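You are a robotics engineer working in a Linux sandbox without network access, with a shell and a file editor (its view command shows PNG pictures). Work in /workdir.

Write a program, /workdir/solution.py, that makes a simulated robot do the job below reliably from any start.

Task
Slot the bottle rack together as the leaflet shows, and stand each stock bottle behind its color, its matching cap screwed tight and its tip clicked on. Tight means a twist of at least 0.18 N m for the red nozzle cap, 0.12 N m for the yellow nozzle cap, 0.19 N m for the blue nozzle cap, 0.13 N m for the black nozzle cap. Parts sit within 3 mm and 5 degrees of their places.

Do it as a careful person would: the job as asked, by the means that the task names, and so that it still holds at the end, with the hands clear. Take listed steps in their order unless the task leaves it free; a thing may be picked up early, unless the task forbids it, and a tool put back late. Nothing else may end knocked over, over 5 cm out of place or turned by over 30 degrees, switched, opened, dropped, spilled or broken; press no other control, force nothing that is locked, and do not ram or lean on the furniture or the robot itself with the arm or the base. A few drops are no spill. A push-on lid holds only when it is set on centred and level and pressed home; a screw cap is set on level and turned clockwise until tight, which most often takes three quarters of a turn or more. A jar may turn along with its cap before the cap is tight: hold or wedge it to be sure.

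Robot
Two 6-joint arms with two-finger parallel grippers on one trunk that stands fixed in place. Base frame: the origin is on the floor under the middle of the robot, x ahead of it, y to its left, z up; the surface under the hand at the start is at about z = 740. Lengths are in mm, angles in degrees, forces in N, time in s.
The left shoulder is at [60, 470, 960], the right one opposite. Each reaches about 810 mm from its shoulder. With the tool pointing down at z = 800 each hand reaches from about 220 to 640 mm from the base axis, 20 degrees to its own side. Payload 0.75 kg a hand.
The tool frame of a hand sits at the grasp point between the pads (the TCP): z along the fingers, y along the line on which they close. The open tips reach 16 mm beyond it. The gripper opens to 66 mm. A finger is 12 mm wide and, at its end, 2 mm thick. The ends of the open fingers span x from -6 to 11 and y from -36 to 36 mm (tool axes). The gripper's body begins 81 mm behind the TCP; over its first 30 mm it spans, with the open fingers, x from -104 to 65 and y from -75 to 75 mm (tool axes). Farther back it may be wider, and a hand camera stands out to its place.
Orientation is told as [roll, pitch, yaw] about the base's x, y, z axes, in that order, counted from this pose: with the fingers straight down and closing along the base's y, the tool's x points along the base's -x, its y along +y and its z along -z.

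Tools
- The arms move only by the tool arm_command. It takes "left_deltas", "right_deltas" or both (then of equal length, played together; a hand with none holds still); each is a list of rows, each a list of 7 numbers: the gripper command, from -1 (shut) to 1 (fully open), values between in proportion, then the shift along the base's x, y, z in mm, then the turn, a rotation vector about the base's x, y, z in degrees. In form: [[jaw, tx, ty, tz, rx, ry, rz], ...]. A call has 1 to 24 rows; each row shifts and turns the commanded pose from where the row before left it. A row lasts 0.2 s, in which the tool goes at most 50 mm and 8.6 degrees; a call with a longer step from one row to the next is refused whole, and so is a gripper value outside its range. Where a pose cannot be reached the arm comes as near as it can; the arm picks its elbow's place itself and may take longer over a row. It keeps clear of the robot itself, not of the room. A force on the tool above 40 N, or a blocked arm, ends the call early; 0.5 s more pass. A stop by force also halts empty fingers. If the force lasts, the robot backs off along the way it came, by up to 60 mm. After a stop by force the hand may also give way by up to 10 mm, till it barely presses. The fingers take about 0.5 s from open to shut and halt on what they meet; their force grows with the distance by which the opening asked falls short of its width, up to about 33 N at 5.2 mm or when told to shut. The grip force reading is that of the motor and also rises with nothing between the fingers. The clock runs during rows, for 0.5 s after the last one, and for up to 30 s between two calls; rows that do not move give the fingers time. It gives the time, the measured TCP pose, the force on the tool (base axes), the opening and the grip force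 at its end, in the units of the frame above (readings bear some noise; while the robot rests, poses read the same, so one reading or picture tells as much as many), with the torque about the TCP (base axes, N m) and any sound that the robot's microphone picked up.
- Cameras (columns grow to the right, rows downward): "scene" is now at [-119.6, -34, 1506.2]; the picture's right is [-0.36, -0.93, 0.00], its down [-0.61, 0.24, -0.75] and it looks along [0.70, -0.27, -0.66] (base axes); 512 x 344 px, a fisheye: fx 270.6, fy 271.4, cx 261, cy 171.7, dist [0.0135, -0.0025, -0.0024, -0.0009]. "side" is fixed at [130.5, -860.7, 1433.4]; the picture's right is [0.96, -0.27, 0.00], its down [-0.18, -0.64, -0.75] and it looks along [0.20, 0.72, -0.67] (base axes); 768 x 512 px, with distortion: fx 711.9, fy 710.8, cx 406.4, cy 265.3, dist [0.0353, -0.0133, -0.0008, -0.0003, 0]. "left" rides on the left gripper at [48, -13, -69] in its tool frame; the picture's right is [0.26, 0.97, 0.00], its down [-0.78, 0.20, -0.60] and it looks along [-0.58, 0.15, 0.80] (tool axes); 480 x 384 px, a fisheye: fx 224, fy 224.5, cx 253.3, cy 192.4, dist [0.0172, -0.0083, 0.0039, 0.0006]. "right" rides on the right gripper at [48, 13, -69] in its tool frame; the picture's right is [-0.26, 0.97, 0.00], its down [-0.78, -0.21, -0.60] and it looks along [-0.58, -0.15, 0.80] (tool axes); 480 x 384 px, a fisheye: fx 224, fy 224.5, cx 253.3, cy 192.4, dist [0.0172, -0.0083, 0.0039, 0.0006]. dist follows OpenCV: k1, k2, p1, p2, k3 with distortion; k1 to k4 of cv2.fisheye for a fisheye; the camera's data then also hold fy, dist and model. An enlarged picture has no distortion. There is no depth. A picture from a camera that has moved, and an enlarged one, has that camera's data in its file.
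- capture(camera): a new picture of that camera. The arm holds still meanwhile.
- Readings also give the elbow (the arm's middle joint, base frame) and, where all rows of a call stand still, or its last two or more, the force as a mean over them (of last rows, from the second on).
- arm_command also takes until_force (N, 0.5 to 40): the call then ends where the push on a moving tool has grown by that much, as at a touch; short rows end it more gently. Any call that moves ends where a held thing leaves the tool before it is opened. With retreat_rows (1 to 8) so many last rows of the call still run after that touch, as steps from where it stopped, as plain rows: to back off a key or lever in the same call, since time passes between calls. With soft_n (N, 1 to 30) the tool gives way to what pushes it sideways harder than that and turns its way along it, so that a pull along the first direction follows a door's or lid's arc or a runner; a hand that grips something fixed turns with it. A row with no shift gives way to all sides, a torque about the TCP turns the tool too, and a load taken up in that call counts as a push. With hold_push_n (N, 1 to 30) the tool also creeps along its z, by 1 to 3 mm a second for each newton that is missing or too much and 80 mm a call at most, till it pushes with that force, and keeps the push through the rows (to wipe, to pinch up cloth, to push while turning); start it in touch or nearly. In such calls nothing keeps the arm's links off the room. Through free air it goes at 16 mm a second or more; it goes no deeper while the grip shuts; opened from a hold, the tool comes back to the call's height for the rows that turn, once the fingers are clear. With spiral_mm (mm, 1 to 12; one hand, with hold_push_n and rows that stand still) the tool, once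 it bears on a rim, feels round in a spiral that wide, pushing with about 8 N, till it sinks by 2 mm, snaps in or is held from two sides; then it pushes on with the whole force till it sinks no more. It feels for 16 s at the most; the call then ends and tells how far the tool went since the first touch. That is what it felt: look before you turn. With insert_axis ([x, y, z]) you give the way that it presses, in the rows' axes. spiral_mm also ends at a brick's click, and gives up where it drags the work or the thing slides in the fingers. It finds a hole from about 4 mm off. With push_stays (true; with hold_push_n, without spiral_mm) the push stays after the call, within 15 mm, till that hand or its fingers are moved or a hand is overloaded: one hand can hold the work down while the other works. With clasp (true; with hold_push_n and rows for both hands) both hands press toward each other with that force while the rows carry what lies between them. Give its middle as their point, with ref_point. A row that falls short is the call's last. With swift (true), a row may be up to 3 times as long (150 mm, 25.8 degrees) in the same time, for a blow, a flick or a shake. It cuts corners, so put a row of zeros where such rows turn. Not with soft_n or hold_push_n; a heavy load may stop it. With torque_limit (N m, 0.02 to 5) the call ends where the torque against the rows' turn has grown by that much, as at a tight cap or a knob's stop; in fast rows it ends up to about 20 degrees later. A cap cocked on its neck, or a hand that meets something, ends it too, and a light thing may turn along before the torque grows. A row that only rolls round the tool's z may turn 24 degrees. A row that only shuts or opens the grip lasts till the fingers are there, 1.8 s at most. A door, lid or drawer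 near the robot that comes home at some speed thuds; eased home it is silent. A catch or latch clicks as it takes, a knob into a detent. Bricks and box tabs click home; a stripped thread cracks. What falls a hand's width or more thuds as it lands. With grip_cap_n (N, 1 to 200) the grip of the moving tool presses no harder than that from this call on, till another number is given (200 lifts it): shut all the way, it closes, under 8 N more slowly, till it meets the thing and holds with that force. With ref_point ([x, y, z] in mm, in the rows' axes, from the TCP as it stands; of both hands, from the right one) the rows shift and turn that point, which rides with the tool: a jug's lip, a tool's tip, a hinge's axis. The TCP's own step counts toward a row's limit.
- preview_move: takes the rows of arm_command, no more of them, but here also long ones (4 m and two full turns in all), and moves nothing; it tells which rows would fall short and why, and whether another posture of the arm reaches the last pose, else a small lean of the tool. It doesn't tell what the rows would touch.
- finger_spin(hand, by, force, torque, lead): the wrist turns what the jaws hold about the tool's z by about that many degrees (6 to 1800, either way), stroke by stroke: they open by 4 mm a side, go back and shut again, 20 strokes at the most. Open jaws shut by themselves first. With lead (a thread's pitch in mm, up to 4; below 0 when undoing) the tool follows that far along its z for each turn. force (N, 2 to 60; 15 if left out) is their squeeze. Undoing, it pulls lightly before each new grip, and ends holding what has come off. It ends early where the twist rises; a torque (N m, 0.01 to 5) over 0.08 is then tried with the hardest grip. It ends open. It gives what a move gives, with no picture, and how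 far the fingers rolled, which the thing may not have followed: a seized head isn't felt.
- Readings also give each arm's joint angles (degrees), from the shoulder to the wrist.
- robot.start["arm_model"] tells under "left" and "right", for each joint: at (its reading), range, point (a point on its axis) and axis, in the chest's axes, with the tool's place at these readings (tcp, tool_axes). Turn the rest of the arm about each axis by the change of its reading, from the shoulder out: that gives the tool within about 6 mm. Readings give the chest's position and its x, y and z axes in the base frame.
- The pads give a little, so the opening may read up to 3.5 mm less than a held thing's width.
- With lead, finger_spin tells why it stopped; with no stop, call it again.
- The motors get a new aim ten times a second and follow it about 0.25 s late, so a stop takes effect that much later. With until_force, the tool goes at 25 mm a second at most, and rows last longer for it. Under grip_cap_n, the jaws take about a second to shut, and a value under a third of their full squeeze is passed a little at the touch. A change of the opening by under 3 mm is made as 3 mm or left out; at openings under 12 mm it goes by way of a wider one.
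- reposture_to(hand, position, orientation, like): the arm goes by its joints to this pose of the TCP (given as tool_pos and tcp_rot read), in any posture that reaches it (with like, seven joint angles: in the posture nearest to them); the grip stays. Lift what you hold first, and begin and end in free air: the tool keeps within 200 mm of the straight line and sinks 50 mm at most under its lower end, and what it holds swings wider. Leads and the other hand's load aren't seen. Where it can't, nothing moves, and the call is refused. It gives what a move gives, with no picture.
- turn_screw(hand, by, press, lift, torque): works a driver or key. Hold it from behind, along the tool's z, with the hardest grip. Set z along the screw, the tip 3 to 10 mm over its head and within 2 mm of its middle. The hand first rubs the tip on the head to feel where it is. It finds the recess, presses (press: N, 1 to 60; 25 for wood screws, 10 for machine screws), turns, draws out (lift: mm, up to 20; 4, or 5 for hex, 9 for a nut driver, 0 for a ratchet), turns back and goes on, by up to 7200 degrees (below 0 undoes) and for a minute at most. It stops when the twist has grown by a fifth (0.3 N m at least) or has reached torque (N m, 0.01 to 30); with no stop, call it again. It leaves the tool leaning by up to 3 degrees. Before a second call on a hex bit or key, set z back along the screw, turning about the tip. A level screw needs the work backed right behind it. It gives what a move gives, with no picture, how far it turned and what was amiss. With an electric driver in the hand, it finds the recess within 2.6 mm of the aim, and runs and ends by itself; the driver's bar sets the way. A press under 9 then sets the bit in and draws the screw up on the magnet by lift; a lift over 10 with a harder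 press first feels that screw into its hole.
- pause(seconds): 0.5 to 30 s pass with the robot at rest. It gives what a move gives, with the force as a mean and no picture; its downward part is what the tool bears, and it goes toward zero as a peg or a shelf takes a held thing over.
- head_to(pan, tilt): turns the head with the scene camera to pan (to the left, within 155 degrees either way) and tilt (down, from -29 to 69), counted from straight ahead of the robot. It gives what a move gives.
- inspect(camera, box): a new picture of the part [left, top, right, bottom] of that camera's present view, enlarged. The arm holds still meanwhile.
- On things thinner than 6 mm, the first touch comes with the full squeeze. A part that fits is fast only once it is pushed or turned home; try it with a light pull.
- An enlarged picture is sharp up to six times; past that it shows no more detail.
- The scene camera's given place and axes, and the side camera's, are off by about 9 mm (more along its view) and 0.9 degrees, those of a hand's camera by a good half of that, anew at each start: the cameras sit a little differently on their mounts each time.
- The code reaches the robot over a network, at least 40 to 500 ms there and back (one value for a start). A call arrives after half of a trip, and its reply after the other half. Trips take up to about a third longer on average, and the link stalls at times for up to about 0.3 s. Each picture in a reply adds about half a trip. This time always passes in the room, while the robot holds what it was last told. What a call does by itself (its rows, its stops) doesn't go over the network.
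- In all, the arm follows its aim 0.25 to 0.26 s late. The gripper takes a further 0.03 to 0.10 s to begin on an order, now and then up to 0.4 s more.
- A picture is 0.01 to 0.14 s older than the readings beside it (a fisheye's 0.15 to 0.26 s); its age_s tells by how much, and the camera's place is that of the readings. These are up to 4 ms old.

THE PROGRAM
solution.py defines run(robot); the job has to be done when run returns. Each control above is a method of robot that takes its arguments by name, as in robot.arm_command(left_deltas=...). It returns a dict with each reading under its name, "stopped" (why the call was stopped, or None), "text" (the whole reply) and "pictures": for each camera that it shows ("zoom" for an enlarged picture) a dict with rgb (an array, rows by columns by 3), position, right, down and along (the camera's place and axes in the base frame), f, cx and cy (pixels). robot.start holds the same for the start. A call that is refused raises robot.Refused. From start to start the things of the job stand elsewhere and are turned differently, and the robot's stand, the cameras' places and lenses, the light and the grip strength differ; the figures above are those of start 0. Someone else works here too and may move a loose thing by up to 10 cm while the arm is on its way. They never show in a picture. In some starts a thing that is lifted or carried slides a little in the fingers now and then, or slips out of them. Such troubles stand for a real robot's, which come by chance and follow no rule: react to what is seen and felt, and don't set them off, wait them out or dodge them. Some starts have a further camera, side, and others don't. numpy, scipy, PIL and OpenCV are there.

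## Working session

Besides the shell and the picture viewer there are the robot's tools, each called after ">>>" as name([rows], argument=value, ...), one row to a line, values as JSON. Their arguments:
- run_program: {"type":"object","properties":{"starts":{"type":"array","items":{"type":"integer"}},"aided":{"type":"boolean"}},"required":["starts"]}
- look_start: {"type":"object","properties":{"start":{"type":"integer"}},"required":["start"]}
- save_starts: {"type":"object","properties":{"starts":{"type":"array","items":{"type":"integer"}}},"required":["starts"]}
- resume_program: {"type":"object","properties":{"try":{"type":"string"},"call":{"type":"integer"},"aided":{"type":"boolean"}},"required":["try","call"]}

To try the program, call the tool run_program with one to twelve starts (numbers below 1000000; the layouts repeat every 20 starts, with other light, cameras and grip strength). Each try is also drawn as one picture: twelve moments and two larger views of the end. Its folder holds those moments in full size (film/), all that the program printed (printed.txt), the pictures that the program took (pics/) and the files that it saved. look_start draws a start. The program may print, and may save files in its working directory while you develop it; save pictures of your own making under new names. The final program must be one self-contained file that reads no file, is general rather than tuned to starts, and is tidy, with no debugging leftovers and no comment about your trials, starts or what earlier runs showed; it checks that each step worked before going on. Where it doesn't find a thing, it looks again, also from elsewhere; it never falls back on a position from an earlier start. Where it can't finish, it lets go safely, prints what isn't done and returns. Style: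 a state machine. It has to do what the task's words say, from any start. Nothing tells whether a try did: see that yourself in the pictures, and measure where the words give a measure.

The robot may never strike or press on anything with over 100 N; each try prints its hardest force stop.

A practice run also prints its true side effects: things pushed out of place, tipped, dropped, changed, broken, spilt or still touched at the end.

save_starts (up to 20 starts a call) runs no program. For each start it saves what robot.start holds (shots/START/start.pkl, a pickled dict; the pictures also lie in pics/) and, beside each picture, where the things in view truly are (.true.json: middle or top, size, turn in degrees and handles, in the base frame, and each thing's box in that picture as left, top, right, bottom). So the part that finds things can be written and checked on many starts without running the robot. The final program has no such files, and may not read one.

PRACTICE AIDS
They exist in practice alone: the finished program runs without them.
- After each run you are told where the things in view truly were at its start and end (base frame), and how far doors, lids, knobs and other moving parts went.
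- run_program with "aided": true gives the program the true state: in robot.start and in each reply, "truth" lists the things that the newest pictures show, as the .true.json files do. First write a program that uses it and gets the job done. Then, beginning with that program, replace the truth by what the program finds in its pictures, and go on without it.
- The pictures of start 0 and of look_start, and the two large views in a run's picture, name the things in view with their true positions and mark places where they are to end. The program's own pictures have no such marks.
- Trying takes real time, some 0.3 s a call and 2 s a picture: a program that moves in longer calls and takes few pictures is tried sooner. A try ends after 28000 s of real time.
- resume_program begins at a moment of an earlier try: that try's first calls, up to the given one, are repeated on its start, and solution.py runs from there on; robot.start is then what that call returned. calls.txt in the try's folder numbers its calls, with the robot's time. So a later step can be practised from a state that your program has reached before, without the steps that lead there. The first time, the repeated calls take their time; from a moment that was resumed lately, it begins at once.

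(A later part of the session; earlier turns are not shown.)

```bash
cd /workdir; cat src/e_world.py src/f_scene.py
```

```text
# ---------------------------------------------------------------- what stands where

TABLE_TOP, MAT_TOP = 740.0, 748.0
PLANAR = [0, 1, 5]
CAMERA_SLACK = np.diag(vec(0.5, 0.5, 0.5, 0.15, 0.15, 0.15) ** 2)


def levelled(T, before):
    """The pose T with the height and tilt that the thing had before."""
    change = T[:3, :3] @ before[:3, :3].T
    return pose((T[0, 3], T[1, 3], before[2, 3]), rot_z(heading(change[:, 0])) @ before[:3, :3])


def covariance(spread, R=np.eye(3), lever=np.zeros(3)):
    """The covariance, in the base axes, of a pose that shifts along and turns about the axes R,
    which meet `lever` away from it."""
    axes = block_diag(R, R)
    axes[:3, 3:] = np.radians(np.cross(R.T, lever)).T
    return axes @ np.diag(np.square(spread)) @ axes.T


class Thing:
    """A part of the job. It rests by itself at `own`, or sits on a host at `seat`."""

    def __init__(self, kind, colour, shape):
        self.kind, self.colour, self.shape = kind, colour, shape
        self.name = f"{colour} {kind}" if colour else kind
        self.round = isinstance(shape, Turned)
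        self.own = self.resting = self.host = self.seat = self.last_seen = None
        self.riders, self.fast = [], False

    @property
    def T(self):
        return self.own if self.host is None else self.host.T @ self.seat

    @property
    def middle(self):
        return apply(self.T, self.shape.middle)

    @property
    def stands(self):
        return self.T[2, 2] > 0.9

    @property
    def known(self):
        return self.host.known if self.host else self.own is not None

    @property
    def lineage(self):
        """What carries it, from the table up, and itself."""
        return (self.host.lineage if self.host else []) + [self]

    def put(self, T):
        if self.host is None:
            self.own = T
        else:
            self.seat = inv(self.host.T) @ T

    def rest(self, T):
        self.forget()
        self.own = self.resting = T

    def mount(self, host, seat):
        self.forget()
        self.host, self.seat = host, seat
        host.riders.append(self)

    def forget(self):
        if self.known:
            self.last_seen = self.middle
        if self.host is not None:
            self.host.riders.remove(self)
        self.own, self.host, self.fast = None, None, False

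    def lookalikes(self):
        """Poses that are easily taken for the present one."""
        if self.host is None and (self.kind == "divider" or self.round and not self.stands):
            return [nudged(self.T, vec(0, 0, 0, 0, 0, 180), self.middle)]
        return []

    def parts(self, without=()):
        """Its shape and those of all that it carries."""
        return [(self.shape, np.eye(4))] + [(shape, rider.seat @ place) for rider in self.riders if rider not in without
                                            for shape, place in rider.parts(without)]

    def rests(self):
        """The ways in which it can rest on a level top, with its middle over the origin; standing first."""
        ways = [np.eye(3)] + ([rot_y(90)] if self.round else [] if self.kind == "base" else [rot_x(90), rot_x(-90)])
        return [pose(np.r_[-(R @ self.shape.middle)[:2], -round((self.shape.points @ R[2]).min() - 0.2) if k else 0], R)
                for k, R in enumerate(ways)]


class Table:
    """A map of the bare table top and of the leaflet behind the work, made from a view from the head."""

    CELL, LOW, HIGH = 3.0, vec(150, -600), vec(820, 780)

    def __init__(self, view, camera, things):
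        xs, ys = (np.arange(self.LOW[k], self.HIGH[k], self.CELL) for k in (0, 1))
        grid = np.dstack([*np.meshgrid(xs, ys, indexing="ij"), np.full((len(xs), len(ys)), TABLE_TOP)])
        uv = view.project(apply(inv(camera), grid))
        looks = view.sample(cv2.GaussianBlur(view.features, (0, 0), 1.2), uv)
        base = next(thing for thing in things if thing.kind == "base")
        covered = view.sample(hidden_by(view, camera, [Body(base.shape, base.T)], 4).astype(np.float32), uv)[..., 0]
        reach = base.shape.gap(apply(inv(base.T), grid.reshape(-1, 3))).reshape(uv.shape[:2])
        under = ((cv2.dilate(covered, np.ones((5, 5))) > 0) & (reach < 60)) | (reach < 18)
        miss = looks - np.median(looks[~under & (reach < 70)], axis=0)
        change = cv2.morphologyEx(looks, cv2.MORPH_GRADIENT, np.ones((3, 3))).max(-1)
        even = change < max(0.075, 2.5 * np.median(change[~under & (reach < 70)]))
        bare = even & (np.hypot(miss[..., 0], miss[..., 1]) < 0.09) & (miss[..., 2] > -0.55) & view.shows(uv)
        bare = cv2.morphologyEx((bare | under).astype(np.uint8), cv2.MORPH_OPEN, np.ones((7, 7)))
        _, labels = cv2.connectedComponents(bare, connectivity=4)
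        bare = (labels == np.bincount(labels[reach < 10]).argmax()).astype(np.uint8)
        self.bare = cv2.dilate(cv2.morphologyEx(bare, cv2.MORPH_CLOSE, np.ones((9, 9))), np.ones((3, 3))) > 0
        self.space = self.CELL * (cv2.distanceTransform(np.pad(self.bare, 1).astype(np.uint8), cv2.DIST_L2, 5)[1:-1, 1:-1] - 0.5)
        last = median_filter(xs[-1 - self.bare[::-1].argmax(0)] * self.bare.any(0), 9)
        foot = np.flatnonzero((last > base.T[0, 3] + 30) & (np.abs(np.roll(last, 6) - np.roll(last, -6)) < 24))
        self.far = np.full(len(ys), self.HIGH[0])
        if len(foot):
            nearest = foot[np.abs(ys[:, None] - ys[foot]).argmin(1)]
            self.far = np.where(np.abs(ys - ys[nearest]) < 150, last[nearest], self.far)
        for thing in things:
            beside = np.abs(ys - thing.middle[1]) < 40
            self.far[beside] = np.maximum(self.far[beside], thing.middle[0] + 35)

    def index(self, points):
        cell = np.rint((np.asarray(points)[..., :2] - self.LOW) / self.CELL).astype(int)
        return tuple(np.moveaxis(np.clip(cell, 0, np.array(self.bare.shape) - 1), -1, 0))

    def room(self, points):
        """How far the bare top reaches around the points."""
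        return self.space[self.index(points)]

    def floor(self, points):
        return np.where(self.bare[self.index(points)], TABLE_TOP, MAT_TOP)

    def before_leaflet(self, points):
        far = self.far[self.index(points)[1]]
        return np.where(far < self.HIGH[0] - 20, far + 0.25 * (points[..., 2] - TABLE_TOP) - points[..., 0], 1e3)


def spots_around(centre, reach, thing):
    """A grid of places for a thing's middle; `reach` is a radius or half the sides of a box."""
    step = spot_stride(thing.shape)
    half = np.ones(2) * reach
    offsets = np.dstack(np.meshgrid(*[np.arange(-h, h + step, step) for h in half])).reshape(-1, 2)
    if np.isscalar(reach):
        offsets = offsets[np.linalg.norm(offsets, axis=1) <= reach]
    return np.asarray(centre[:2]) + offsets


def find(view, camera, thing, spots, others, rests=None, count=1, hidden=None):
    """The best poses for the thing on the spots, each with a verdict from 0 to 1."""
    hidden = hidden_by(view, camera, others) if hidden is None else hidden
    found = []
    for rest in rests or thing.rests():
        for T in candidates(view, camera, thing.shape, rest, spots, hidden, 2 * count + 4):
            body = Body(thing.shape, T, vec(6, 6, 0.5, 0.3, 0.3, 8))
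            refine([view], camera, [body] + others, None, (8, 5, 3, 2.5))
            points, materials, weights = stencil(thing.shape, body.T, camera[:3, 3])
            uv = view.project(apply(inv(camera), points))
            open_to_view = view.shows(uv, 0) & (view.sample(hidden.astype(np.float32), uv[None]).ravel() < 0.5)
            inside = open_to_view & (weights > 0)
            colour = view.odds_at(uv[open_to_view], materials[open_to_view]) @ weights[open_to_view] / max(weights[inside].sum(), 0.5)
            if body.seen >= 8:
                found.append((math.sqrt(max(colour, 0) * body.agreement * body.seen / (body.seen + 3)), levelled(body.T, T)))
    best = []
    for verdict, T in sorted(found, key=lambda item: -item[0]):
        if all(np.linalg.norm(apply(T, thing.shape.middle) - apply(U, thing.shape.middle)) > 25 for _, U in best):
            best.append((verdict, T))
    return best[:count]


def in_sight(view, camera, T, shape, farthest=1500.0):
    local = apply(inv(camera) @ T, shape.middle)
    distance = np.linalg.norm(local)
    slack = 0.6 * shape.radius * view.focal[0] / max(distance, 1.0)
    return local[2] > -shape.radius and distance < farthest and bool(view.shows(view.project(local), -slack))


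def matched(bodies):
    return sum(body.seen * (body.agreement - 0.4) for body in bodies if body.spread is not None)


class Survey:
    """A Kalman filter over the errors of arms and head and the places of the untouched things."""

    def __init__(self, eyes, things):
        self.blocks, spreads = {}, []
        for owner in eyes + things:
            spread = owner.doubt if owner in eyes else vec(30, 30, 6)
            self.blocks[owner] = np.arange(len(spread)) + sum(map(len, spreads))
            spreads.append(spread)
        self.P = np.diag(np.concatenate(spreads) ** 2)

    def correct(self, H, S, offset, posterior):
        gain = self.P @ H.T @ np.linalg.inv(S)
        step = gain @ offset
        self.P = self.P - gain @ (S - posterior) @ gain.T
        for owner, block in self.blocks.items():
            if isinstance(owner, Thing):
                owner.own = pose(owner.own[:3, 3] + (*step[block][:2], 0), rot_z(step[block][2]) @ owner.own[:3, :3])
            else:
                owner.error = owner.error + step[block]

    def seat_camera(self, arm, view):
        """Finds how the camera sits on the hand, from the outline of the open fingers."""
        block, expected = self.blocks[arm][11:], arm.eye()
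        H = np.eye(len(self.P))[block]
        S = H @ self.P @ H.T + 1e-3 * np.eye(6)
        fingers = Body(fingers_shape(round(arm.read("opening"), 1)), np.eye(4), np.full(6, 0.01))
        step, _ = search(view, expected, patches(view, expected, [fingers], [0]), expected[:3, 3], S, rounds=6)
        camera = inv(nudged(np.eye(4), step, expected[:3, 3])) @ expected
        camera, posterior = refine([view], camera, [fingers], S, (6, 3, 2), [expected, np.eye(4)], noise=1.5)
        if fingers.agreement < 0.5:
            return False
        self.correct(H, S, deviation(camera, expected), posterior[:6, :6])
        return True

    def absorb(self, eye, view, things, farthest=1500.0):
        """Takes in one picture. Returns the things that it confirmed."""
        expected = eye.camera(view)
        around = [thing for thing in things if in_sight(view, expected, thing.T, thing.shape)]
        marks = [thing for thing in around if thing in self.blocks and in_sight(view, expected, thing.T, thing.shape, farthest)]
        lever = np.stack([deviation(eye.camera(view, eye.error + 0.01 * e), expected) / 0.01 for e in np.eye(len(eye.error))], 1)
        starts = [expected]
        while marks:
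            H = np.zeros((6 * len(marks) + 6, len(self.P)))
            H[:6, self.blocks[eye]] = lever
            for slot, thing in enumerate(marks, 1):
                H[6 * slot + np.array(PLANAR), self.blocks[thing]] = 1
            S = H @ self.P @ H.T + block_diag(CAMERA_SLACK, *[covariance(footing_spread(0.3, 0.2))] * len(marks))

            def scene(camera):
                bodies = [Body(thing.shape, thing.T, np.ones(6) if thing in marks else None) for thing in marks + [t for t in around if t not in marks]]
                if isinstance(eye, Arm):
                    bodies.append(eye.fingers())
                    bodies[-1].T = camera @ inv(expected) @ bodies[-1].T
                return bodies

            if len(starts) == 1:
                spread = S[:6, :6] + np.diag([S[6, 6], S[7, 7], 1, 0, 0, 0]).clip(0, 150)
                step, _ = search(view, expected, patches(view, expected, scene(expected), range(len(marks))), expected[:3, 3], spread, rounds=7)
                starts.append(inv(nudged(np.eye(4), step, expected[:3, 3])) @ expected)
            fits = []
            for start in starts:
                bodies = scene(start)
                fits.append((bodies, *refine([view], start, bodies, S, (10, 6, 4, 2.5), [expected] + [t.T for t in marks], noise=2.0)))
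            bodies, camera, posterior = max(fits, key=lambda fit: matched(fit[0]))
            good = [thing for thing, body in zip(marks, bodies) if body.seen >= 8 and body.agreement > 0.6]
            if len(good) == len(marks):
                offset = np.concatenate([deviation(camera, expected)] + [deviation(b.T, t.T) for t, b in zip(marks, bodies)])
                if offset @ np.linalg.solve(S, offset) > 60 + 8 * len(marks):
                    return []
                self.correct(H, S, offset, posterior)
                return marks
            marks, starts = good, [camera, expected]
        return []


def footing_spread(shift, twist):
    """How far a standing thing may be from where it is thought to be."""
    return vec(shift, shift, 0.5, 0.3, 0.3, twist)


HEAD_SPAN = (170, -560), (780, 760)
PLATFORM_FRONT, PLATFORM_TOP, SHOULDERS, SHOULDER_RADIUS = 172.0, 848.0, vec(60, 470), 70.0
GRIP_SPREAD, SLID_SPREAD = vec(1.0, 0.3, 1.0, 0.5, 1.5, 0.5), vec(4, 0.4, 5, 1, 10, 1)
SEAT_SPREAD = {"divider": vec(1, 1, 3, 1.5, 1.5, 1), "rail": vec(1, 1, 3, 1.5, 1.5, 1), "bottle": vec(1.5, 1.5, 0.7, 0.7, 0.7, 0.1),
               "cap": vec(0.7, 0.7, 3, 3, 3, 0.1), "tip": vec(0.5, 0.5, 3, 3, 3, 0.1)}


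def convincing(body):
    return body.seen >= 12 and body.agreement > 0.5


class Scene:
    """The parts of the job and the table that they stand on."""

    def __init__(self):
        self.base, self.rail = Thing("base", None, BASE), Thing("rail", None, RAIL)
        self.dividers = [Thing("divider", None, DIVIDER) for _ in STATIONS]
        self.bottles, self.caps, self.tips = ({colour: Thing(kind, colour, shapes[colour]) for colour in COLORS}
                                              for kind, shapes in (("bottle", BOTTLE), ("cap", CAP), ("tip", TIP)))
        self.things = [self.base, *self.dividers, self.rail, *self.bottles.values(), *self.caps.values(), *self.tips.values()]
        self.table = None

    @property
    def known(self):
        return [thing for thing in self.things if thing.known]

    def bodies(self, apart=()):
        """A body for each thing that can move by itself or is listed, with what it carries."""
        units = [thing for thing in self.known if thing.host is None or thing.kind == "bottle" or thing in apart]
        return {thing: Body(thing.parts(units), thing.T) for thing in units}

    def clearance(self, balls, without=()):
        """The least gap from the balls to the table, and that to everything else."""
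        centres, radii = balls[:, :3], balls[:, 3]
        platform = box_gap((centres[:, ::2] - (PLATFORM_FRONT, PLATFORM_TOP))[None])
        shoulder = np.hypot(centres[:, 0] - SHOULDERS[0], np.abs(centres[:, 1]) - SHOULDERS[1]) - SHOULDER_RADIUS
        gap = (np.minimum.reduce([self.table.before_leaflet(centres), platform, shoulder]) - radii).min()
        for thing in self.known:
            if thing not in without:
                near = np.linalg.norm(centres - thing.middle, axis=1) - radii < thing.shape.radius + min(gap, 40)
                if near.any():
                    gap = min(gap, (thing.shape.gap(apply(inv(thing.T), centres[near])) - radii[near]).min())
        return (centres[:, 2] - radii - self.table.floor(centres)).min(), gap

    def spot(self, view, camera, things, centres, reach, least, others=(), rests=slice(None)):
        """Looks in one view for things of one shape around the centres; those found come to rest there."""
        first = things[0]
        spots = spots_around(np.mean(centres, 0), np.ptp(centres, axis=0)[:2] / 2 + reach, first)
        if np.isscalar(reach):
            spots = spots[np.linalg.norm(spots[:, None] - np.array(centres)[:, :2], axis=2).min(1) < reach]
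        spots = np.c_[spots, np.full(len(spots), TABLE_TOP if first.kind == "base" else MAT_TOP)]
        if self.table is not None and first.kind != "base":
            spots[:, 2] = self.table.floor(spots)
            spots = spots[self.table.before_leaflet(spots) > 0]
        found = find(view, camera, first, spots, [*self.bodies().values(), *others], first.rests()[rests], len(things))
        note("spot", first.name, [(round(v, 2), T[:3, 3].round().tolist(), round(T[2, 2])) for v, T in found])  # dev
        for thing, (verdict, T) in zip(things, found):
            if verdict > least:
                thing.rest(T)
        return all(thing.known for thing in things)

    def look(self, arm, *targets, shift=2.5):
        """Measures the targets, what carries them and the thing in the hand, all as the hand sees them.
        Returns those of them that the picture does not bear out."""
        view = arm.picture()
        expected, tool = arm.camera(view), arm.tool()
        chain = list(dict.fromkeys(thing for target in targets for thing in target.lineage))
        for thing in chain:
            if thing.host is None:
                thing.own = levelled(thing.own, thing.resting)
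        doubt = self.joint_doubt(chain, shift)

        def attempt(starts, grip, spread, wide=False):
            units = self.bodies(chain)
            free = [units.pop(thing) for thing in chain]
            anchors = [expected] + [body.T for body in free]
            for body, T in zip(free, starts):
                body.T, body.spread = T, np.ones(6)
            joint = doubt
            if arm.held:
                free.append(Body(arm.held.parts(), tool @ grip, np.ones(6), rides=True))
                anchors.append(free[-1].T)
                joint = block_diag(doubt, covariance(spread, tool[:3, :3], tool[:3, :3] @ (grip[:3, 3] - PAD)))
            bodies = free + [body for thing, body in units.items() if in_sight(view, expected, thing.T, thing.shape, 450)] + [arm.fingers()]
            if wide:
                groups = [(range(len(chain)), covariance(footing_spread(8, 4)))] if chain else []
                for group, wander in groups + ([([len(chain)], joint[-6:, -6:])] if arm.held else []):
                    pivot = bodies[group[0]].T[:3, 3]
                    step, _ = search(view, expected, patches(view, expected, bodies, group), pivot, wander)
                    for k in group:
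                        anchors[k + 1] = bodies[k].T = nudged(bodies[k].T, step, pivot)
            else:
                anchors[1:len(chain) + 1] = starts
            camera, _ = refine([view], expected, bodies, joint, (10, 6, 4, 2.5), anchors)
            return camera, bodies, free

        fits = [attempt([thing.T for thing in chain], arm.grip, GRIP_SPREAD)]
        if len(chain) == 1:
            fits += [attempt([T], arm.grip, GRIP_SPREAD) for T in chain[0].lookalikes()]
        camera, bodies, free = max(fits, key=lambda fit: matched(fit[2]))
        if any(body.agreement < 0.7 for body in free if body.seen):
            fits.append(attempt([body.T for body in free[:len(chain)]] if convincing(free[0]) else [thing.T for thing in chain],
                                arm.grip, SLID_SPREAD, wide=True))
            if matched(fits[-1][2]) > matched(free) + 8:
                camera, bodies, free = fits[-1]
        seen(self, arm, view, camera, expected, bodies, chain, free, fits)  # dev
        for thing, body in zip(chain, free):
            if convincing(body) or any(convincing(b) for t, b in zip(chain, free) if thing in t.lineage):
                thing.put(expected @ inv(camera) @ body.T)
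        if arm.held and convincing(free[-1]):
            arm.grip = arm.eye() @ inv(camera) @ free[-1].T
        return [thing for thing, body in zip(chain + [arm.held], free) if not convincing(body)]

    @staticmethod
    def joint_doubt(chain, shift):
        """The covariance of the camera and of things that move along with what carries them."""
        spreads = [covariance(SEAT_SPREAD[thing.kind] if thing.host else footing_spread(shift, shift / 2)) for thing in chain]
        links = np.eye(6 * len(chain))
        for (i, thing), (j, host) in itertools.product(enumerate(chain), repeat=2):
            if host in thing.lineage[:-1]:
                links[6 * i:6 * i + 6, 6 * j:6 * j + 6] = np.eye(6)
                links[6 * i:6 * i + 3, 6 * j + 3:6 * j + 6] = np.radians(np.cross(np.eye(3), thing.T[:3, 3] - host.T[:3, 3])).T
        return block_diag(2 * CAMERA_SLACK, links @ block_diag(*spreads) @ links.T) if chain else 2 * CAMERA_SLACK

    def confirm(self, arm, target, shift=2.5):
        if target in self.look(arm, target, shift=shift):
            raise Lost(target)
```

```bash
cd /workdir; cat src/g_plan.py
```

```text
# ---------------------------------------------------------------- planning

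PAD = vec(FINGER_MIDDLE, 0, 8)
# How far above its place a thing is first brought.
ENTRY = {"base": 12.0, "divider": 75.0, "rail": 75.0, "bottle": 68.0, "cap": 30.0, "tip": 32.0}
# Where round things are held: height, how far from the fingers' ends, width there, and a cost.
WAISTS = {"bottle": [(74, 11, 46.8, 0), (100, 5.5, 26.0, 5)], "cap": [(7.5, 5, 32.4, 0)], "tip": [(12, 6, 12.5, 0)]}
AROUND, APART = 18.0, 12.0
# A bottle is lifted by its cap and held from the side; the hand on the cap sweeps drums (radius, from what height).
LIFT, SIDE_GRIP, STAND_OFF = 45.0, 52.0, 75.0
TURNING_HAND = np.array([(34, 0), (55, 40), (69, 80), (80, 89), (116, 112)], float)
LOOSE_CAP, TIGHT_CAP, TIP_SEAT = BOTTLE_HEIGHT - 7.0, BOTTLE_HEIGHT - 12.0, 18.5
Grip = collections.namedtuple("Grip", "cost T width")
Plan = collections.namedtuple("Plan", "cost arm grip width spin goal")


def hand_balls(T, opening):
    """The hand's balls at the tool pose T, the more generous the farther from the fingers' ends."""
    beads = hand_beads(round(opening))
    return np.c_[apply(T, beads[:, :3]), beads[:, 3] + 0.05 * (FINGER_END - beads[:, 2])]


def load_balls(T, shape):
    points = apply(T, shape.points[::max(1, len(shape.points) // 150)])
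    return np.c_[points, np.zeros(len(points))]


def pinch(point, R, depth):
    """The pose, in the tool's frame, of a thing whose `point` lies between the pads, `depth` from their ends."""
    return inv(pose(point, R) @ pose((-FINGER_MIDDLE, 0, depth - FINGER_END)))


def grips(thing):
    """The ways to hold a thing."""
    if thing.round:
        leans = (0, 15, 25, 32, 40) if thing.stands else (0, 20, 35, 45, 50, 55, 60, 70, 90)
        return [Grip(cost + 0.12 * abs(lean) + 2 * (lean < 0), pinch((0, 0, height), tool_rotation(0, lean), depth), width)
                for height, depth, width, cost in WAISTS[thing.kind] for lean in sorted({*leans, *(-lean for lean in leans)})]
    places = {"base": [(x, HALF_SPAN, RACK_TOP - 8, 0.06 * abs(x)) for x in (-85.5, -28.5, 28.5, 85.5)],
              "divider": [(11, 0, DIVIDER_HEIGHT - 5, 0)],
              "rail": [(x, 0, RAIL_HEIGHT - 8, 0) for x in (-26, 26)]}[thing.kind]
    return [Grip(cost + 0.4 * abs(lean), pinch(point, tool_rotation(yaw, lean), 12), 6.0)
            for *point, cost in places for yaw in (0, 180) for lean in (0, -12, 12, -24, 24)]


def spins(thing, T):
    """The turns about its own axis after which a thing at T can be taken with level jaws."""
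    if not thing.round:
        return [np.eye(4)]
    if T[2, 2] > 0.99:
        return [pose(R=rot_z(angle)) for angle in range(0, 360, 15)]
    return [pose(R=rot_z(heading(T[2, :2]) + angle)) for angle in (0, 180)]


class Planner:
    """Chooses grasps, places and paths that the arms can manage without touching anything."""

    def __init__(self, scene):
        self.scene = scene

    def awkwardness(self, arm, T, rise, opening, without=()):
        """A cost for coming down by `rise` to the tool pose T."""
        q = arm.solve(T)
        cost = max(arm.strain(q), arm.strain(arm.solve(shifted(T, UP * rise), q)) / 2) if arm.strain(q) < math.inf else math.inf
        if cost < math.inf:
            floor, gap = self.scene.clearance(hand_balls(T, opening), without)
            cost = cost + 1.5 * max(0, 6 - gap) if min(floor, gap) > 0.3 else math.inf
        return cost

    def off_the_floor(self, T, grip):
        """The grip on a thing at T, moved up until the fingers' ends are clear of what it rests on."""
        tool = T @ inv(grip)
        ends = apply(tool, [(x, 0, FINGER_END) for x in (-1, 9)])
        return inv(shifted(tool, UP * max(0, self.scene.table.floor(T[:3, 3]) + 2 - ends[:, 2].min()))) @ T

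    def grasp(self, thing, goals, arms):
        """The cheapest way for one of the arms to take the thing and bring it to one of the goals, or None."""
        best = None
        for arm, (cost, nominal, width) in itertools.product(arms, sorted(grips(thing), key=lambda grip: grip.cost)):
            if best is not None and cost > best.cost:
                continue
            takes = []
            for spin in spins(thing, thing.T):
                grip = self.off_the_floor(thing.T @ spin, nominal)
                takes.append((self.awkwardness(arm, thing.T @ spin @ inv(grip), 45, width + AROUND), grip, spin))
            taking, grip, spin = min(takes, key=lambda item: item[0])
            if taking < math.inf:
                placing, goal = self.placing(arm, thing, grip, width, goals)
                if cost + taking + placing < (best.cost if best else math.inf):
                    best = Plan(cost + taking + placing, arm, grip, width, spin, goal)
        return best

    def placing(self, arm, thing, grip, width, goals):
        """The cost and pose of the handiest goal for a thing held with that grip."""
        choices = [goal @ spin for goal in goals for spin in spins(thing, goal)]
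        return min(((self.awkwardness(arm, T @ inv(grip), ENTRY[thing.kind], width + APART, [thing]), T) for T in choices),
                   key=lambda item: item[0])

    def side_grip(self, arm, T):
        """The handiest tool pose for holding a bottle at T from behind the rack, under the other hand."""
        options = []
        for lean, askew in itertools.product((79, 83, 87), range(-16, 17, 4)):
            yaw = heading(self.scene.base.T[:3, 1]) + 180 * (lean > 0) + askew
            tool = pose(T[:3, 3]) @ inv(pinch((0, 0, SIDE_GRIP), tool_rotation(yaw, lean), 6))
            balls = hand_balls(tool, 55)
            beside, above = np.linalg.norm(balls[:, :2] - T[:2, 3], axis=1), balls[:, 2] - T[2, 3] - TIGHT_CAP
            apart = (box_gap(np.dstack([beside - TURNING_HAND[:, :1], TURNING_HAND[:, 1:] - above])) - balls[:, 3]).min()
            gap = min(apart, *self.scene.clearance(balls, [t for t in self.scene.known if np.linalg.norm((t.T - T)[:2, 3]) < 10]))
            strain = max(arm.strain(arm.solve(shifted(tool, -back * tool[:3, 2]))) for back in (0, STAND_OFF))
            options.append((strain + 0.3 * abs(askew) + 2 * max(0, 12 - gap) if gap > -1 else math.inf, tool))
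            note("    side", lean, askew, round(apart), round(gap), round(strain, 1)) if askew in (0, -12) else None  # dev
        cost, tool = min(options, key=lambda option: option[0])
        return tool if cost < math.inf else None

    def gap_at(self, arm, q):
        T = arm.tool(q)
        balls = hand_balls(T, max(arm.read("opening"), (arm.jaw + 1) * FULL_OPENING / 2))
        if arm.held:
            balls = np.vstack([balls, load_balls(T @ arm.grip, arm.held.shape)])
        return min(self.scene.clearance(balls))

    def raised(self, arm, q, height):
        """Joint angles with the tool lifted to that height, drawn toward the shoulder if need be."""
        T = arm.tool(q)
        if T[2, 3] > height - 5:
            return q
        inward = unit((arm.chain.shoulder - T[:3, 3]) * (1, 1, 0))
        for pull in range(0, 200, 15):
            higher = arm.solve(shifted(T, UP * (height - T[2, 3]) + pull * inward), q)
            if arm.strain(higher) < math.inf:
                return higher
        return q - (0, math.degrees((height - T[2, 3]) / 500), 0, 0, 0, 0)

    def travel(self, arm, T):
        """Takes the tool to T by the joints, as high over the things as it has to."""
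        start, end = arm.q, arm.solve(T)
        if end is None:
            raise Trouble(f"the {arm.name} arm can't reach {T[:3, 3].round()}")
        needed = min(22.0, self.gap_at(arm, start) - 1.5, self.gap_at(arm, end) - 1.5)
        low = min(arm.tool()[2, 3], T[2, 3])
        for height in low + np.arange(0, 330, 30):
            corners = [start, self.raised(arm, start, height), self.raised(arm, end, height), end]
            if all(self.passable(arm, a, b, needed) for a, b in zip(corners, corners[1:])):
                path = [q for before, q in zip(corners, corners[1:]) if np.abs(q - before).max() > 0.01 for _ in range(2)]
                return arm.follow(path or [end])
        raise Trouble(f"the {arm.name} arm finds no free way to {T[:3, 3].round()}")

    def passable(self, arm, first, last, needed):
        """Whether the way keeps that far from things, and farther away from its ends."""
        length = np.abs((last - first) * (10, 10, 8, 4, 4, 2.5)).max()
        return all(self.gap_at(arm, first + (last - first) * share) > needed for share in np.arange(1, int(length / 20) + 1) * 20 / (length + 1e-9))

    def vantage(self, arm, point, distance, spin=0.0, lean=0.0, toward=0.0):
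        """A free tool pose from which the hand's camera looks down on the point, or None."""
        bearing = heading(point - arm.chain.shoulder)
        for further, reach in itertools.product((0, 40), (0, 15, -15, 30)):
            R = rot_z(bearing) @ rot_y(-reach) @ rot_z(toward) @ rot_y(-lean) @ rot_z(spin - toward) @ DOWN
            T = pose(point - 30 * R[:, 0] - (distance + further) * R[:, 2], R)
            if arm.strain(arm.solve(T)) < 20 and min(self.scene.clearance(hand_balls(T, FULL_OPENING))) > 25:
                return T
        return None

    def rack_costs(self, x, y, yaw, left, right):
        """How badly the rack would stand at these places: the left arm has to reach straight down on all
        of it from the rail's side, the right one has to reach its cells, and it needs bare table."""
        def spots(local):
            flat = (x + 1j * y)[..., None] + np.exp(1j * np.radians(yaw))[..., None] * (np.array(local) @ (1, 1j))
            return np.stack([flat.real, flat.imag, np.full(flat.shape, TABLE_TOP)], -1)

        def farthest(local, arm):
            return np.linalg.norm((spots(local) - arm.chain.shoulder)[..., :2], axis=-1).max(-1)

        table, cells = self.scene.table, [(x, 0) for x in CELLS.values()]
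        room = table.room(spots([(x, y) for x in np.linspace(-132, 132, 7) for y in (-48, 0, 48)])).min(-1)
        ahead = table.before_leaflet(spots([(x, 0) for x in STATIONS])).min(-1)
        outward = np.degrees(np.arctan2(y - left.chain.shoulder[1], x - left.chain.shoulder[0]))
        askew = np.abs(wrap(yaw + 90 - outward))
        return (0.3 * np.maximum(0, farthest(cells, right) - 600) + 1.5 * np.maximum(0, farthest(cells, right) - 700)
                + 1.0 * np.maximum(0, farthest([(x, 0) for x in STATIONS], left) - 550)
                + 3.0 * np.maximum(0, farthest(cells, left) - 555) + 0.4 * askew
                + 2.0 * np.maximum(0, 14 - room) + 200 * (room < 1) + 1.0 * np.maximum(0, 95 - ahead))

    def rack_places(self, left, right):
        """Poses for the rack's base with their costs, best first."""
        x, y, yaw = np.meshgrid(np.arange(260.0, 640, 10), np.arange(-120.0, 320, 10), np.arange(0.0, 360, 7.5))
        costs = self.rack_costs(x, y, yaw, left, right)
        places = []
        for k in np.argsort(costs, axis=None)[:3000]:
            T = pose((x.flat[k], y.flat[k], TABLE_TOP), rot_z(yaw.flat[k]))
            if all(np.linalg.norm(deviation(T, U) * (1, 1, 1, 2, 2, 2)) > 28 for _, U in places):
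                places.append((costs.flat[k], T))
            if len(places) == 16:
                break
        return places

    def sweep(self, start, end):
        """Poses by which the base, lifted a little, gets from start to end clear of the other things; or None."""
        base = self.scene.base
        turning = wrap(heading(end[:3, 0]) - heading(start[:3, 0]))
        middle = (start[:3, 3] + end[:3, 3]) / 2
        riders = [thing for thing in self.scene.known if base in thing.lineage]
        for detour in [(0, 0)] + [(r * math.cos(a), r * math.sin(a)) for r in (30, 60) for a in np.arange(8) * math.pi / 4]:
            poses = [pose(start[:3, 3] * (1 - s) ** 2 + (middle + 2 * vec(*detour, 0)) * 2 * s * (1 - s) + end[:3, 3] * s ** 2 + UP * ENTRY["base"],
                          rot_z(turning * s) @ start[:3, :3]) for s in np.linspace(0, 1, 13)]
            gaps = [self.scene.clearance(load_balls(T, BASE), riders)[1] for T in poses]
            if min(gaps) > min(15, gaps[0] - 2, gaps[-1] - 2):
                return poses
        return None
```

```bash
cd /workdir; cat src/h_skills.py
```

```text
# ---------------------------------------------------------------- handling

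PRESS = 3.5
TIGHT = {"red": 0.18, "yellow": 0.12, "blue": 0.19, "black": 0.13}


class Fitting:
    """Guides the thing in an arm's hand relative to its seat on a host. Offsets are along the seat's
    axes; it tilts about the point `pivot` along the seat's x."""

    def __init__(self, scene, arm, host, seat, pivot=0.0):
        self.scene, self.arm, self.host = scene, arm, host
        self.seat, self.pivot = seat, pose((pivot, 0, 0))

    def tool(self, height, along=0.0, across=0.0, roll=0.0, pitch=0.0, yaw=0.0):
        offset = pose((along, across, height), rot_z(yaw) @ rot_y(pitch) @ rot_x(roll))
        return self.host.T @ self.seat @ self.pivot @ offset @ inv(self.pivot) @ inv(self.arm.grip)

    @property
    def offset(self):
        return deviation(inv(self.host.T @ self.seat @ self.pivot) @ self.arm.load @ self.pivot, np.eye(4))

    @property
    def height(self):
        return self.offset[2]

    def go(self, height, pace=5.0, touching=False, **offsets):
        self.arm.move(self.tool(height, **offsets), pace=pace, touching=touching)
        note("  go", round(height, 1), *(f"{k[:2]}{v:.1f}" for k, v in offsets.items()), self.offset.round(1), self.arm.read("force"))  # dev

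    def look(self):
        doubted = self.scene.look(self.arm, self.host)
        if self.host in doubted:
            raise Lost(self.host)
        return not doubted

    def hover(self, height, within=0.5, **offsets):
        """Lines the thing up at that height, by sight."""
        for _ in range(3):
            self.go(height, **offsets)
            aim = self.tool(height, **offsets)
            self.look()
            if np.linalg.norm(deviation(self.tool(height, **offsets), aim)) < 3:
                break
        self.arm.settle(self.tool(height, **offsets), within, (self.arm.grip @ self.pivot)[:3, 3])

    def feel(self, level, steps):
        """Bears lightly on an edge at that level and goes through the offsets until the thing drops past it."""
        self.go(level - PRESS, 2.5, True, **steps[0])
        for offsets in steps:
            if self.height < level - 4.2:
                return True
            self.go(self.height - PRESS, 1.0, True, **offsets)
        return self.height < level - 4.2


class Hands:
    """What the arms can do with the parts."""

    def __init__(self, link, scene):
        self.link, self.scene, self.planner = link, scene, Planner(scene)
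        self.left, self.right = self.arms = Arm(link, "left"), Arm(link, "right")

    @staticmethod
    def parking(arm):
        side = math.copysign(1, arm.chain.shoulder[1])
        return pose(arm.chain.shoulder + (140, 290 * side, 140), tool_rotation(40 * side))

    def park(self, arm):
        if np.linalg.norm(arm.tool()[:3, 3] - self.parking(arm)[:3, 3]) > 40:
            self.planner.travel(arm, self.parking(arm))

    def travel(self, arm, T):
        self.park(self.right if arm is self.left else self.left)
        self.planner.travel(arm, T)

    def nearest(self, point):
        return min(self.arms, key=lambda arm: np.linalg.norm(point - arm.chain.shoulder))

    def examine(self, thing):
        """Takes a close look from above, to tell how a thing stands or lies."""
        arm, middle = self.nearest(thing.middle), thing.middle
        for spin in (0, 70, -70, 140, -140):
            T = self.planner.vantage(arm, middle, 55 + 0.8 * thing.shape.radius, spin)
            if T is not None:
                arm.jaw = 1.0
                self.travel(arm, T)
                view = arm.picture()
                thing.forget()
                if self.scene.spot(view, arm.camera(view), [thing], [middle], 22 + 0.2 * thing.shape.radius, 0.45, [arm.fingers()]):
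                    self.scene.confirm(arm, thing)
                    return
        raise Lost(thing)

    def take(self, thing, plan):
        """Takes hold of the thing and lifts it free. Returns False if it lies too far off for the plan."""
        arm, planned = plan.arm, thing.T

        def tool(height):
            return shifted(thing.T @ plan.spin @ inv(plan.grip), UP * height)

        arm.jaw = jaw_for(plan.width + AROUND)
        self.travel(arm, tool(65 if thing.kind == "bottle" else 45))
        self.scene.confirm(arm, thing, shift=4)
        if np.linalg.norm(deviation(thing.T, planned)) > 12:
            return False
        arm.move(tool(14), pace=12)
        self.scene.confirm(arm, thing, shift=1.5)
        arm.move(tool(0), pace=7)
        arm.settle(tool(0), 0.6, PAD)
        between = inv(arm.tool()) @ thing.T @ plan.spin
        self.shut(arm, thing, plan.width)
        thing.forget()
        arm.held, arm.grip = thing, nudged(plan.grip, np.r_[(apply(between, apply(inv(plan.grip), PAD)) - PAD) * (1, 0, 1), 0, 0, 0], PAD)
        arm.move(shifted(arm.tool(), UP * (12 if thing.kind == "base" else 18)), pace=4)
        if thing.kind != "base":
            arm.move(shifted(arm.tool(), UP * 30), pace=15)
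        return True

    @staticmethod
    def shut(arm, thing, width):
        arm.width = width
        arm.set_opening(0)
        note("  shut", thing.name, arm.read("opening"), arm.read("grip_force"))  # dev
        if not -4 < arm.read("opening") - width < 2:
            raise Trouble(f"the fingers did not close on the {thing.name}")

    @staticmethod
    def let_go(arm, rise):
        arm.relax()
        arm.set_opening(arm.width + APART)
        arm.held = None
        arm.move(shifted(arm.tool(), UP * 20), pace=7)
        arm.move(shifted(arm.tool(), UP * (rise - 20)), pace=20)

    def set_down(self, arm, T):
        """Lowers the thing in the hand to the pose T on the table and leaves it there."""
        thing = arm.held
        arm.move(shifted(T, UP * 5) @ inv(arm.grip), pace=10)
        arm.move(shifted(T, -UP * 1.5) @ inv(arm.grip), pace=2.5, touching=True)
        thing.rest(levelled(arm.load, T))
        self.let_go(arm, 55)
        self.scene.confirm(arm, thing, shift=4)

    def carry_base(self, arm, way):
        arm.move(*[T @ inv(arm.grip) for T in way[1:]], pace=20)
        self.set_down(arm, shifted(way[-1], -UP * ENTRY["base"]))

    def approach(self, arm, host, seat, height, pivot=0.0, **offsets):
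        """Brings the thing in the hand over its seat, turned as suits the arm."""
        thing = arm.held
        cost, goal = self.planner.placing(arm, thing, arm.grip, arm.width, [host.T @ seat])
        if cost == math.inf:
            raise Trouble(f"the {thing.name} can't be brought to its place as it is held")
        fitting = Fitting(self.scene, arm, host, inv(host.T) @ goal, pivot)
        self.travel(arm, fitting.tool(height, **offsets))
        fitting.look()
        return fitting

    def slot_in(self, arm, seat):
        """Halves a divider into the wall, or the rail into the dividers: a tilted edge is swept
        across the slots till it drops in, then slid along them till the notches meet."""
        divider = arm.held.kind == "divider"
        top, notch, groove, pivot = (53.0, 27.3, 3.0, HALF_SPAN) if divider else (50.0, 22.0, 0.0, 0.0)
        fit = self.approach(arm, self.scene.base, seat, top + 28, pivot, along=-3)
        side = min((1, -1), key=lambda s: arm.strain(arm.solve(fit.tool(top, roll=6 * s))))
        for attempt in range(4):
            fit.hover(top + 7, 1.0, along=-3, across=1.5 * side, roll=6 * side)
            if fit.feel(top, [dict(along=-3, across=side * y, roll=6 * side) for y in np.arange(1.5, -10, -1.5)]):
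                break
        else:
            raise Trouble(f"the {arm.held.name} does not enter its slot")
        fit.go(fit.height - 1, 4, along=-3)
        for attempt in range(6):
            way = 1 if divider or attempt % 2 == 0 else -1
            start, pitch = (-2.5, -5.0) if divider else (-1.0 * way, 0.0)
            fit.go(notch + 8, 5, True, along=start, pitch=pitch)
            fit.look()
            fit.go(notch + 3, 3, True, along=start, pitch=pitch)
            if fit.feel(notch, [dict(along=start + way * x, pitch=pitch) for x in np.arange(0, 9 if divider else 16, 1.5)]):
                break
        else:
            raise Trouble(f"the notches of the {arm.held.name} do not meet")
        fit.go(fit.height - 1, 4)
        fit.look()
        fit.go(groove + 3, 4, True)
        for yaw in (0, 0, 2, -2, 3, -3, 0):
            fit.go(min(fit.height, 0) - PRESS, 2.5, True, yaw=yaw)
            if fit.height < 1.0 and yaw == 0:
                break
        self.leave_on(fit, seat, 55)

    def leave_on(self, fit, seat, rise):
        fit.arm.held.mount(fit.host, seat)
        self.let_go(fit.arm, rise)

    def lower_into(self, arm, host, seat, mouth, within):
        """Lowers a round thing into or onto its host, whose mouth is that far above the seat."""
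        fit = self.approach(arm, host, seat, mouth + 22)
        for attempt in range(5):
            fit.hover(mouth + 5, within)
            nudge = dict(zip(("along", "across"), 1.2 * within * attempt * rot_z(120 * attempt)[:2, 0]))
            fit.go(mouth - 7, 2.5, True, **nudge)
            if fit.height < mouth - 4:
                fit.go(-2.5, 5, True)
                return fit
        raise Trouble(f"the {arm.held.name} does not go into its place")

    def stand_in(self, arm, seat):
        self.leave_on(self.lower_into(arm, self.scene.base, seat, RACK_TOP - FLOOR_TOP, 0.7), seat, 62)

    def cap(self, arm, bottle, seat):
        self.leave_on(self.lower_into(arm, bottle, seat, BOTTLE_HEIGHT - LOOSE_CAP, 0.5), seat, 45)

    def click_on(self, arm, cap, seat):
        fit = self.lower_into(arm, cap, seat, CAP_HEIGHT - TIP_SEAT, 0.4)
        q = arm.q
        for force in (8, 14, 20, 26, 32):
            arm.send([arm.bearing(q, force)] * 3)
            note("  press", force, fit.offset.round(1), arm.read("force"))  # dev
        self.leave_on(fit, seat, 40)

    def screw(self, arm, cap):
        """Turns a cap down about the wrist's own axis, bearing on it so that its bottle stays put."""
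        clockwise = arm.chain.side * np.eye(6)[5]
        bearing = heading(cap.T[:3, 3] - arm.chain.shoulder)

        def tool(height, yaw):
            return pose(cap.T[:3, 3] + UP * (FINGER_END + 0.5 + height), tool_rotation(bearing + yaw))

        arm.jaw = jaw_for(44)
        self.travel(arm, tool(48, 130))
        for stroke in range(3):
            self.scene.confirm(arm, cap)
            arm.move(tool(16, 130), pace=12)
            self.scene.confirm(arm, cap, shift=1)
            arm.move(tool(0, 130), pace=6)
            arm.settle(tool(0, 130), 0.5, PAD * (0, 0, 1))
            self.shut(arm, cap, 32.4)
            q, z = arm.q, arm.tool()[2, 3]
            for angle in range(0, 281, 20):
                arm.send([arm.bearing(q + angle * clockwise, 20)] * 4)
                note("  turn", stroke, angle, round(arm.tool()[2, 3] - z, 1), round((arm.aim - arm.q) @ clockwise, 1), arm.read("ft_torque")[2], arm.read("force"), arm.read("opening"))  # dev
                if abs(arm.read("ft_torque")[2]) > {"red": 0.45, "yellow": 0.35, "blue": 0.6, "black": 0.8}[cap.colour]:
                    stroke = 9
                    break
            arm.relax()
            arm.set_opening(44)
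            arm.move(shifted(arm.tool(), UP * 16), pace=6)
            if stroke == 9:
                break
            arm.follow([arm.q + (q - arm.q) * clockwise ** 2] * 2)
        arm.move(shifted(arm.tool(), UP * 25), pace=12)
        self.scene.confirm(arm, cap)
        note("  cap at", cap.seat[:3, 3].round(1), cap.seat[:2, 2].round(3))  # dev
```

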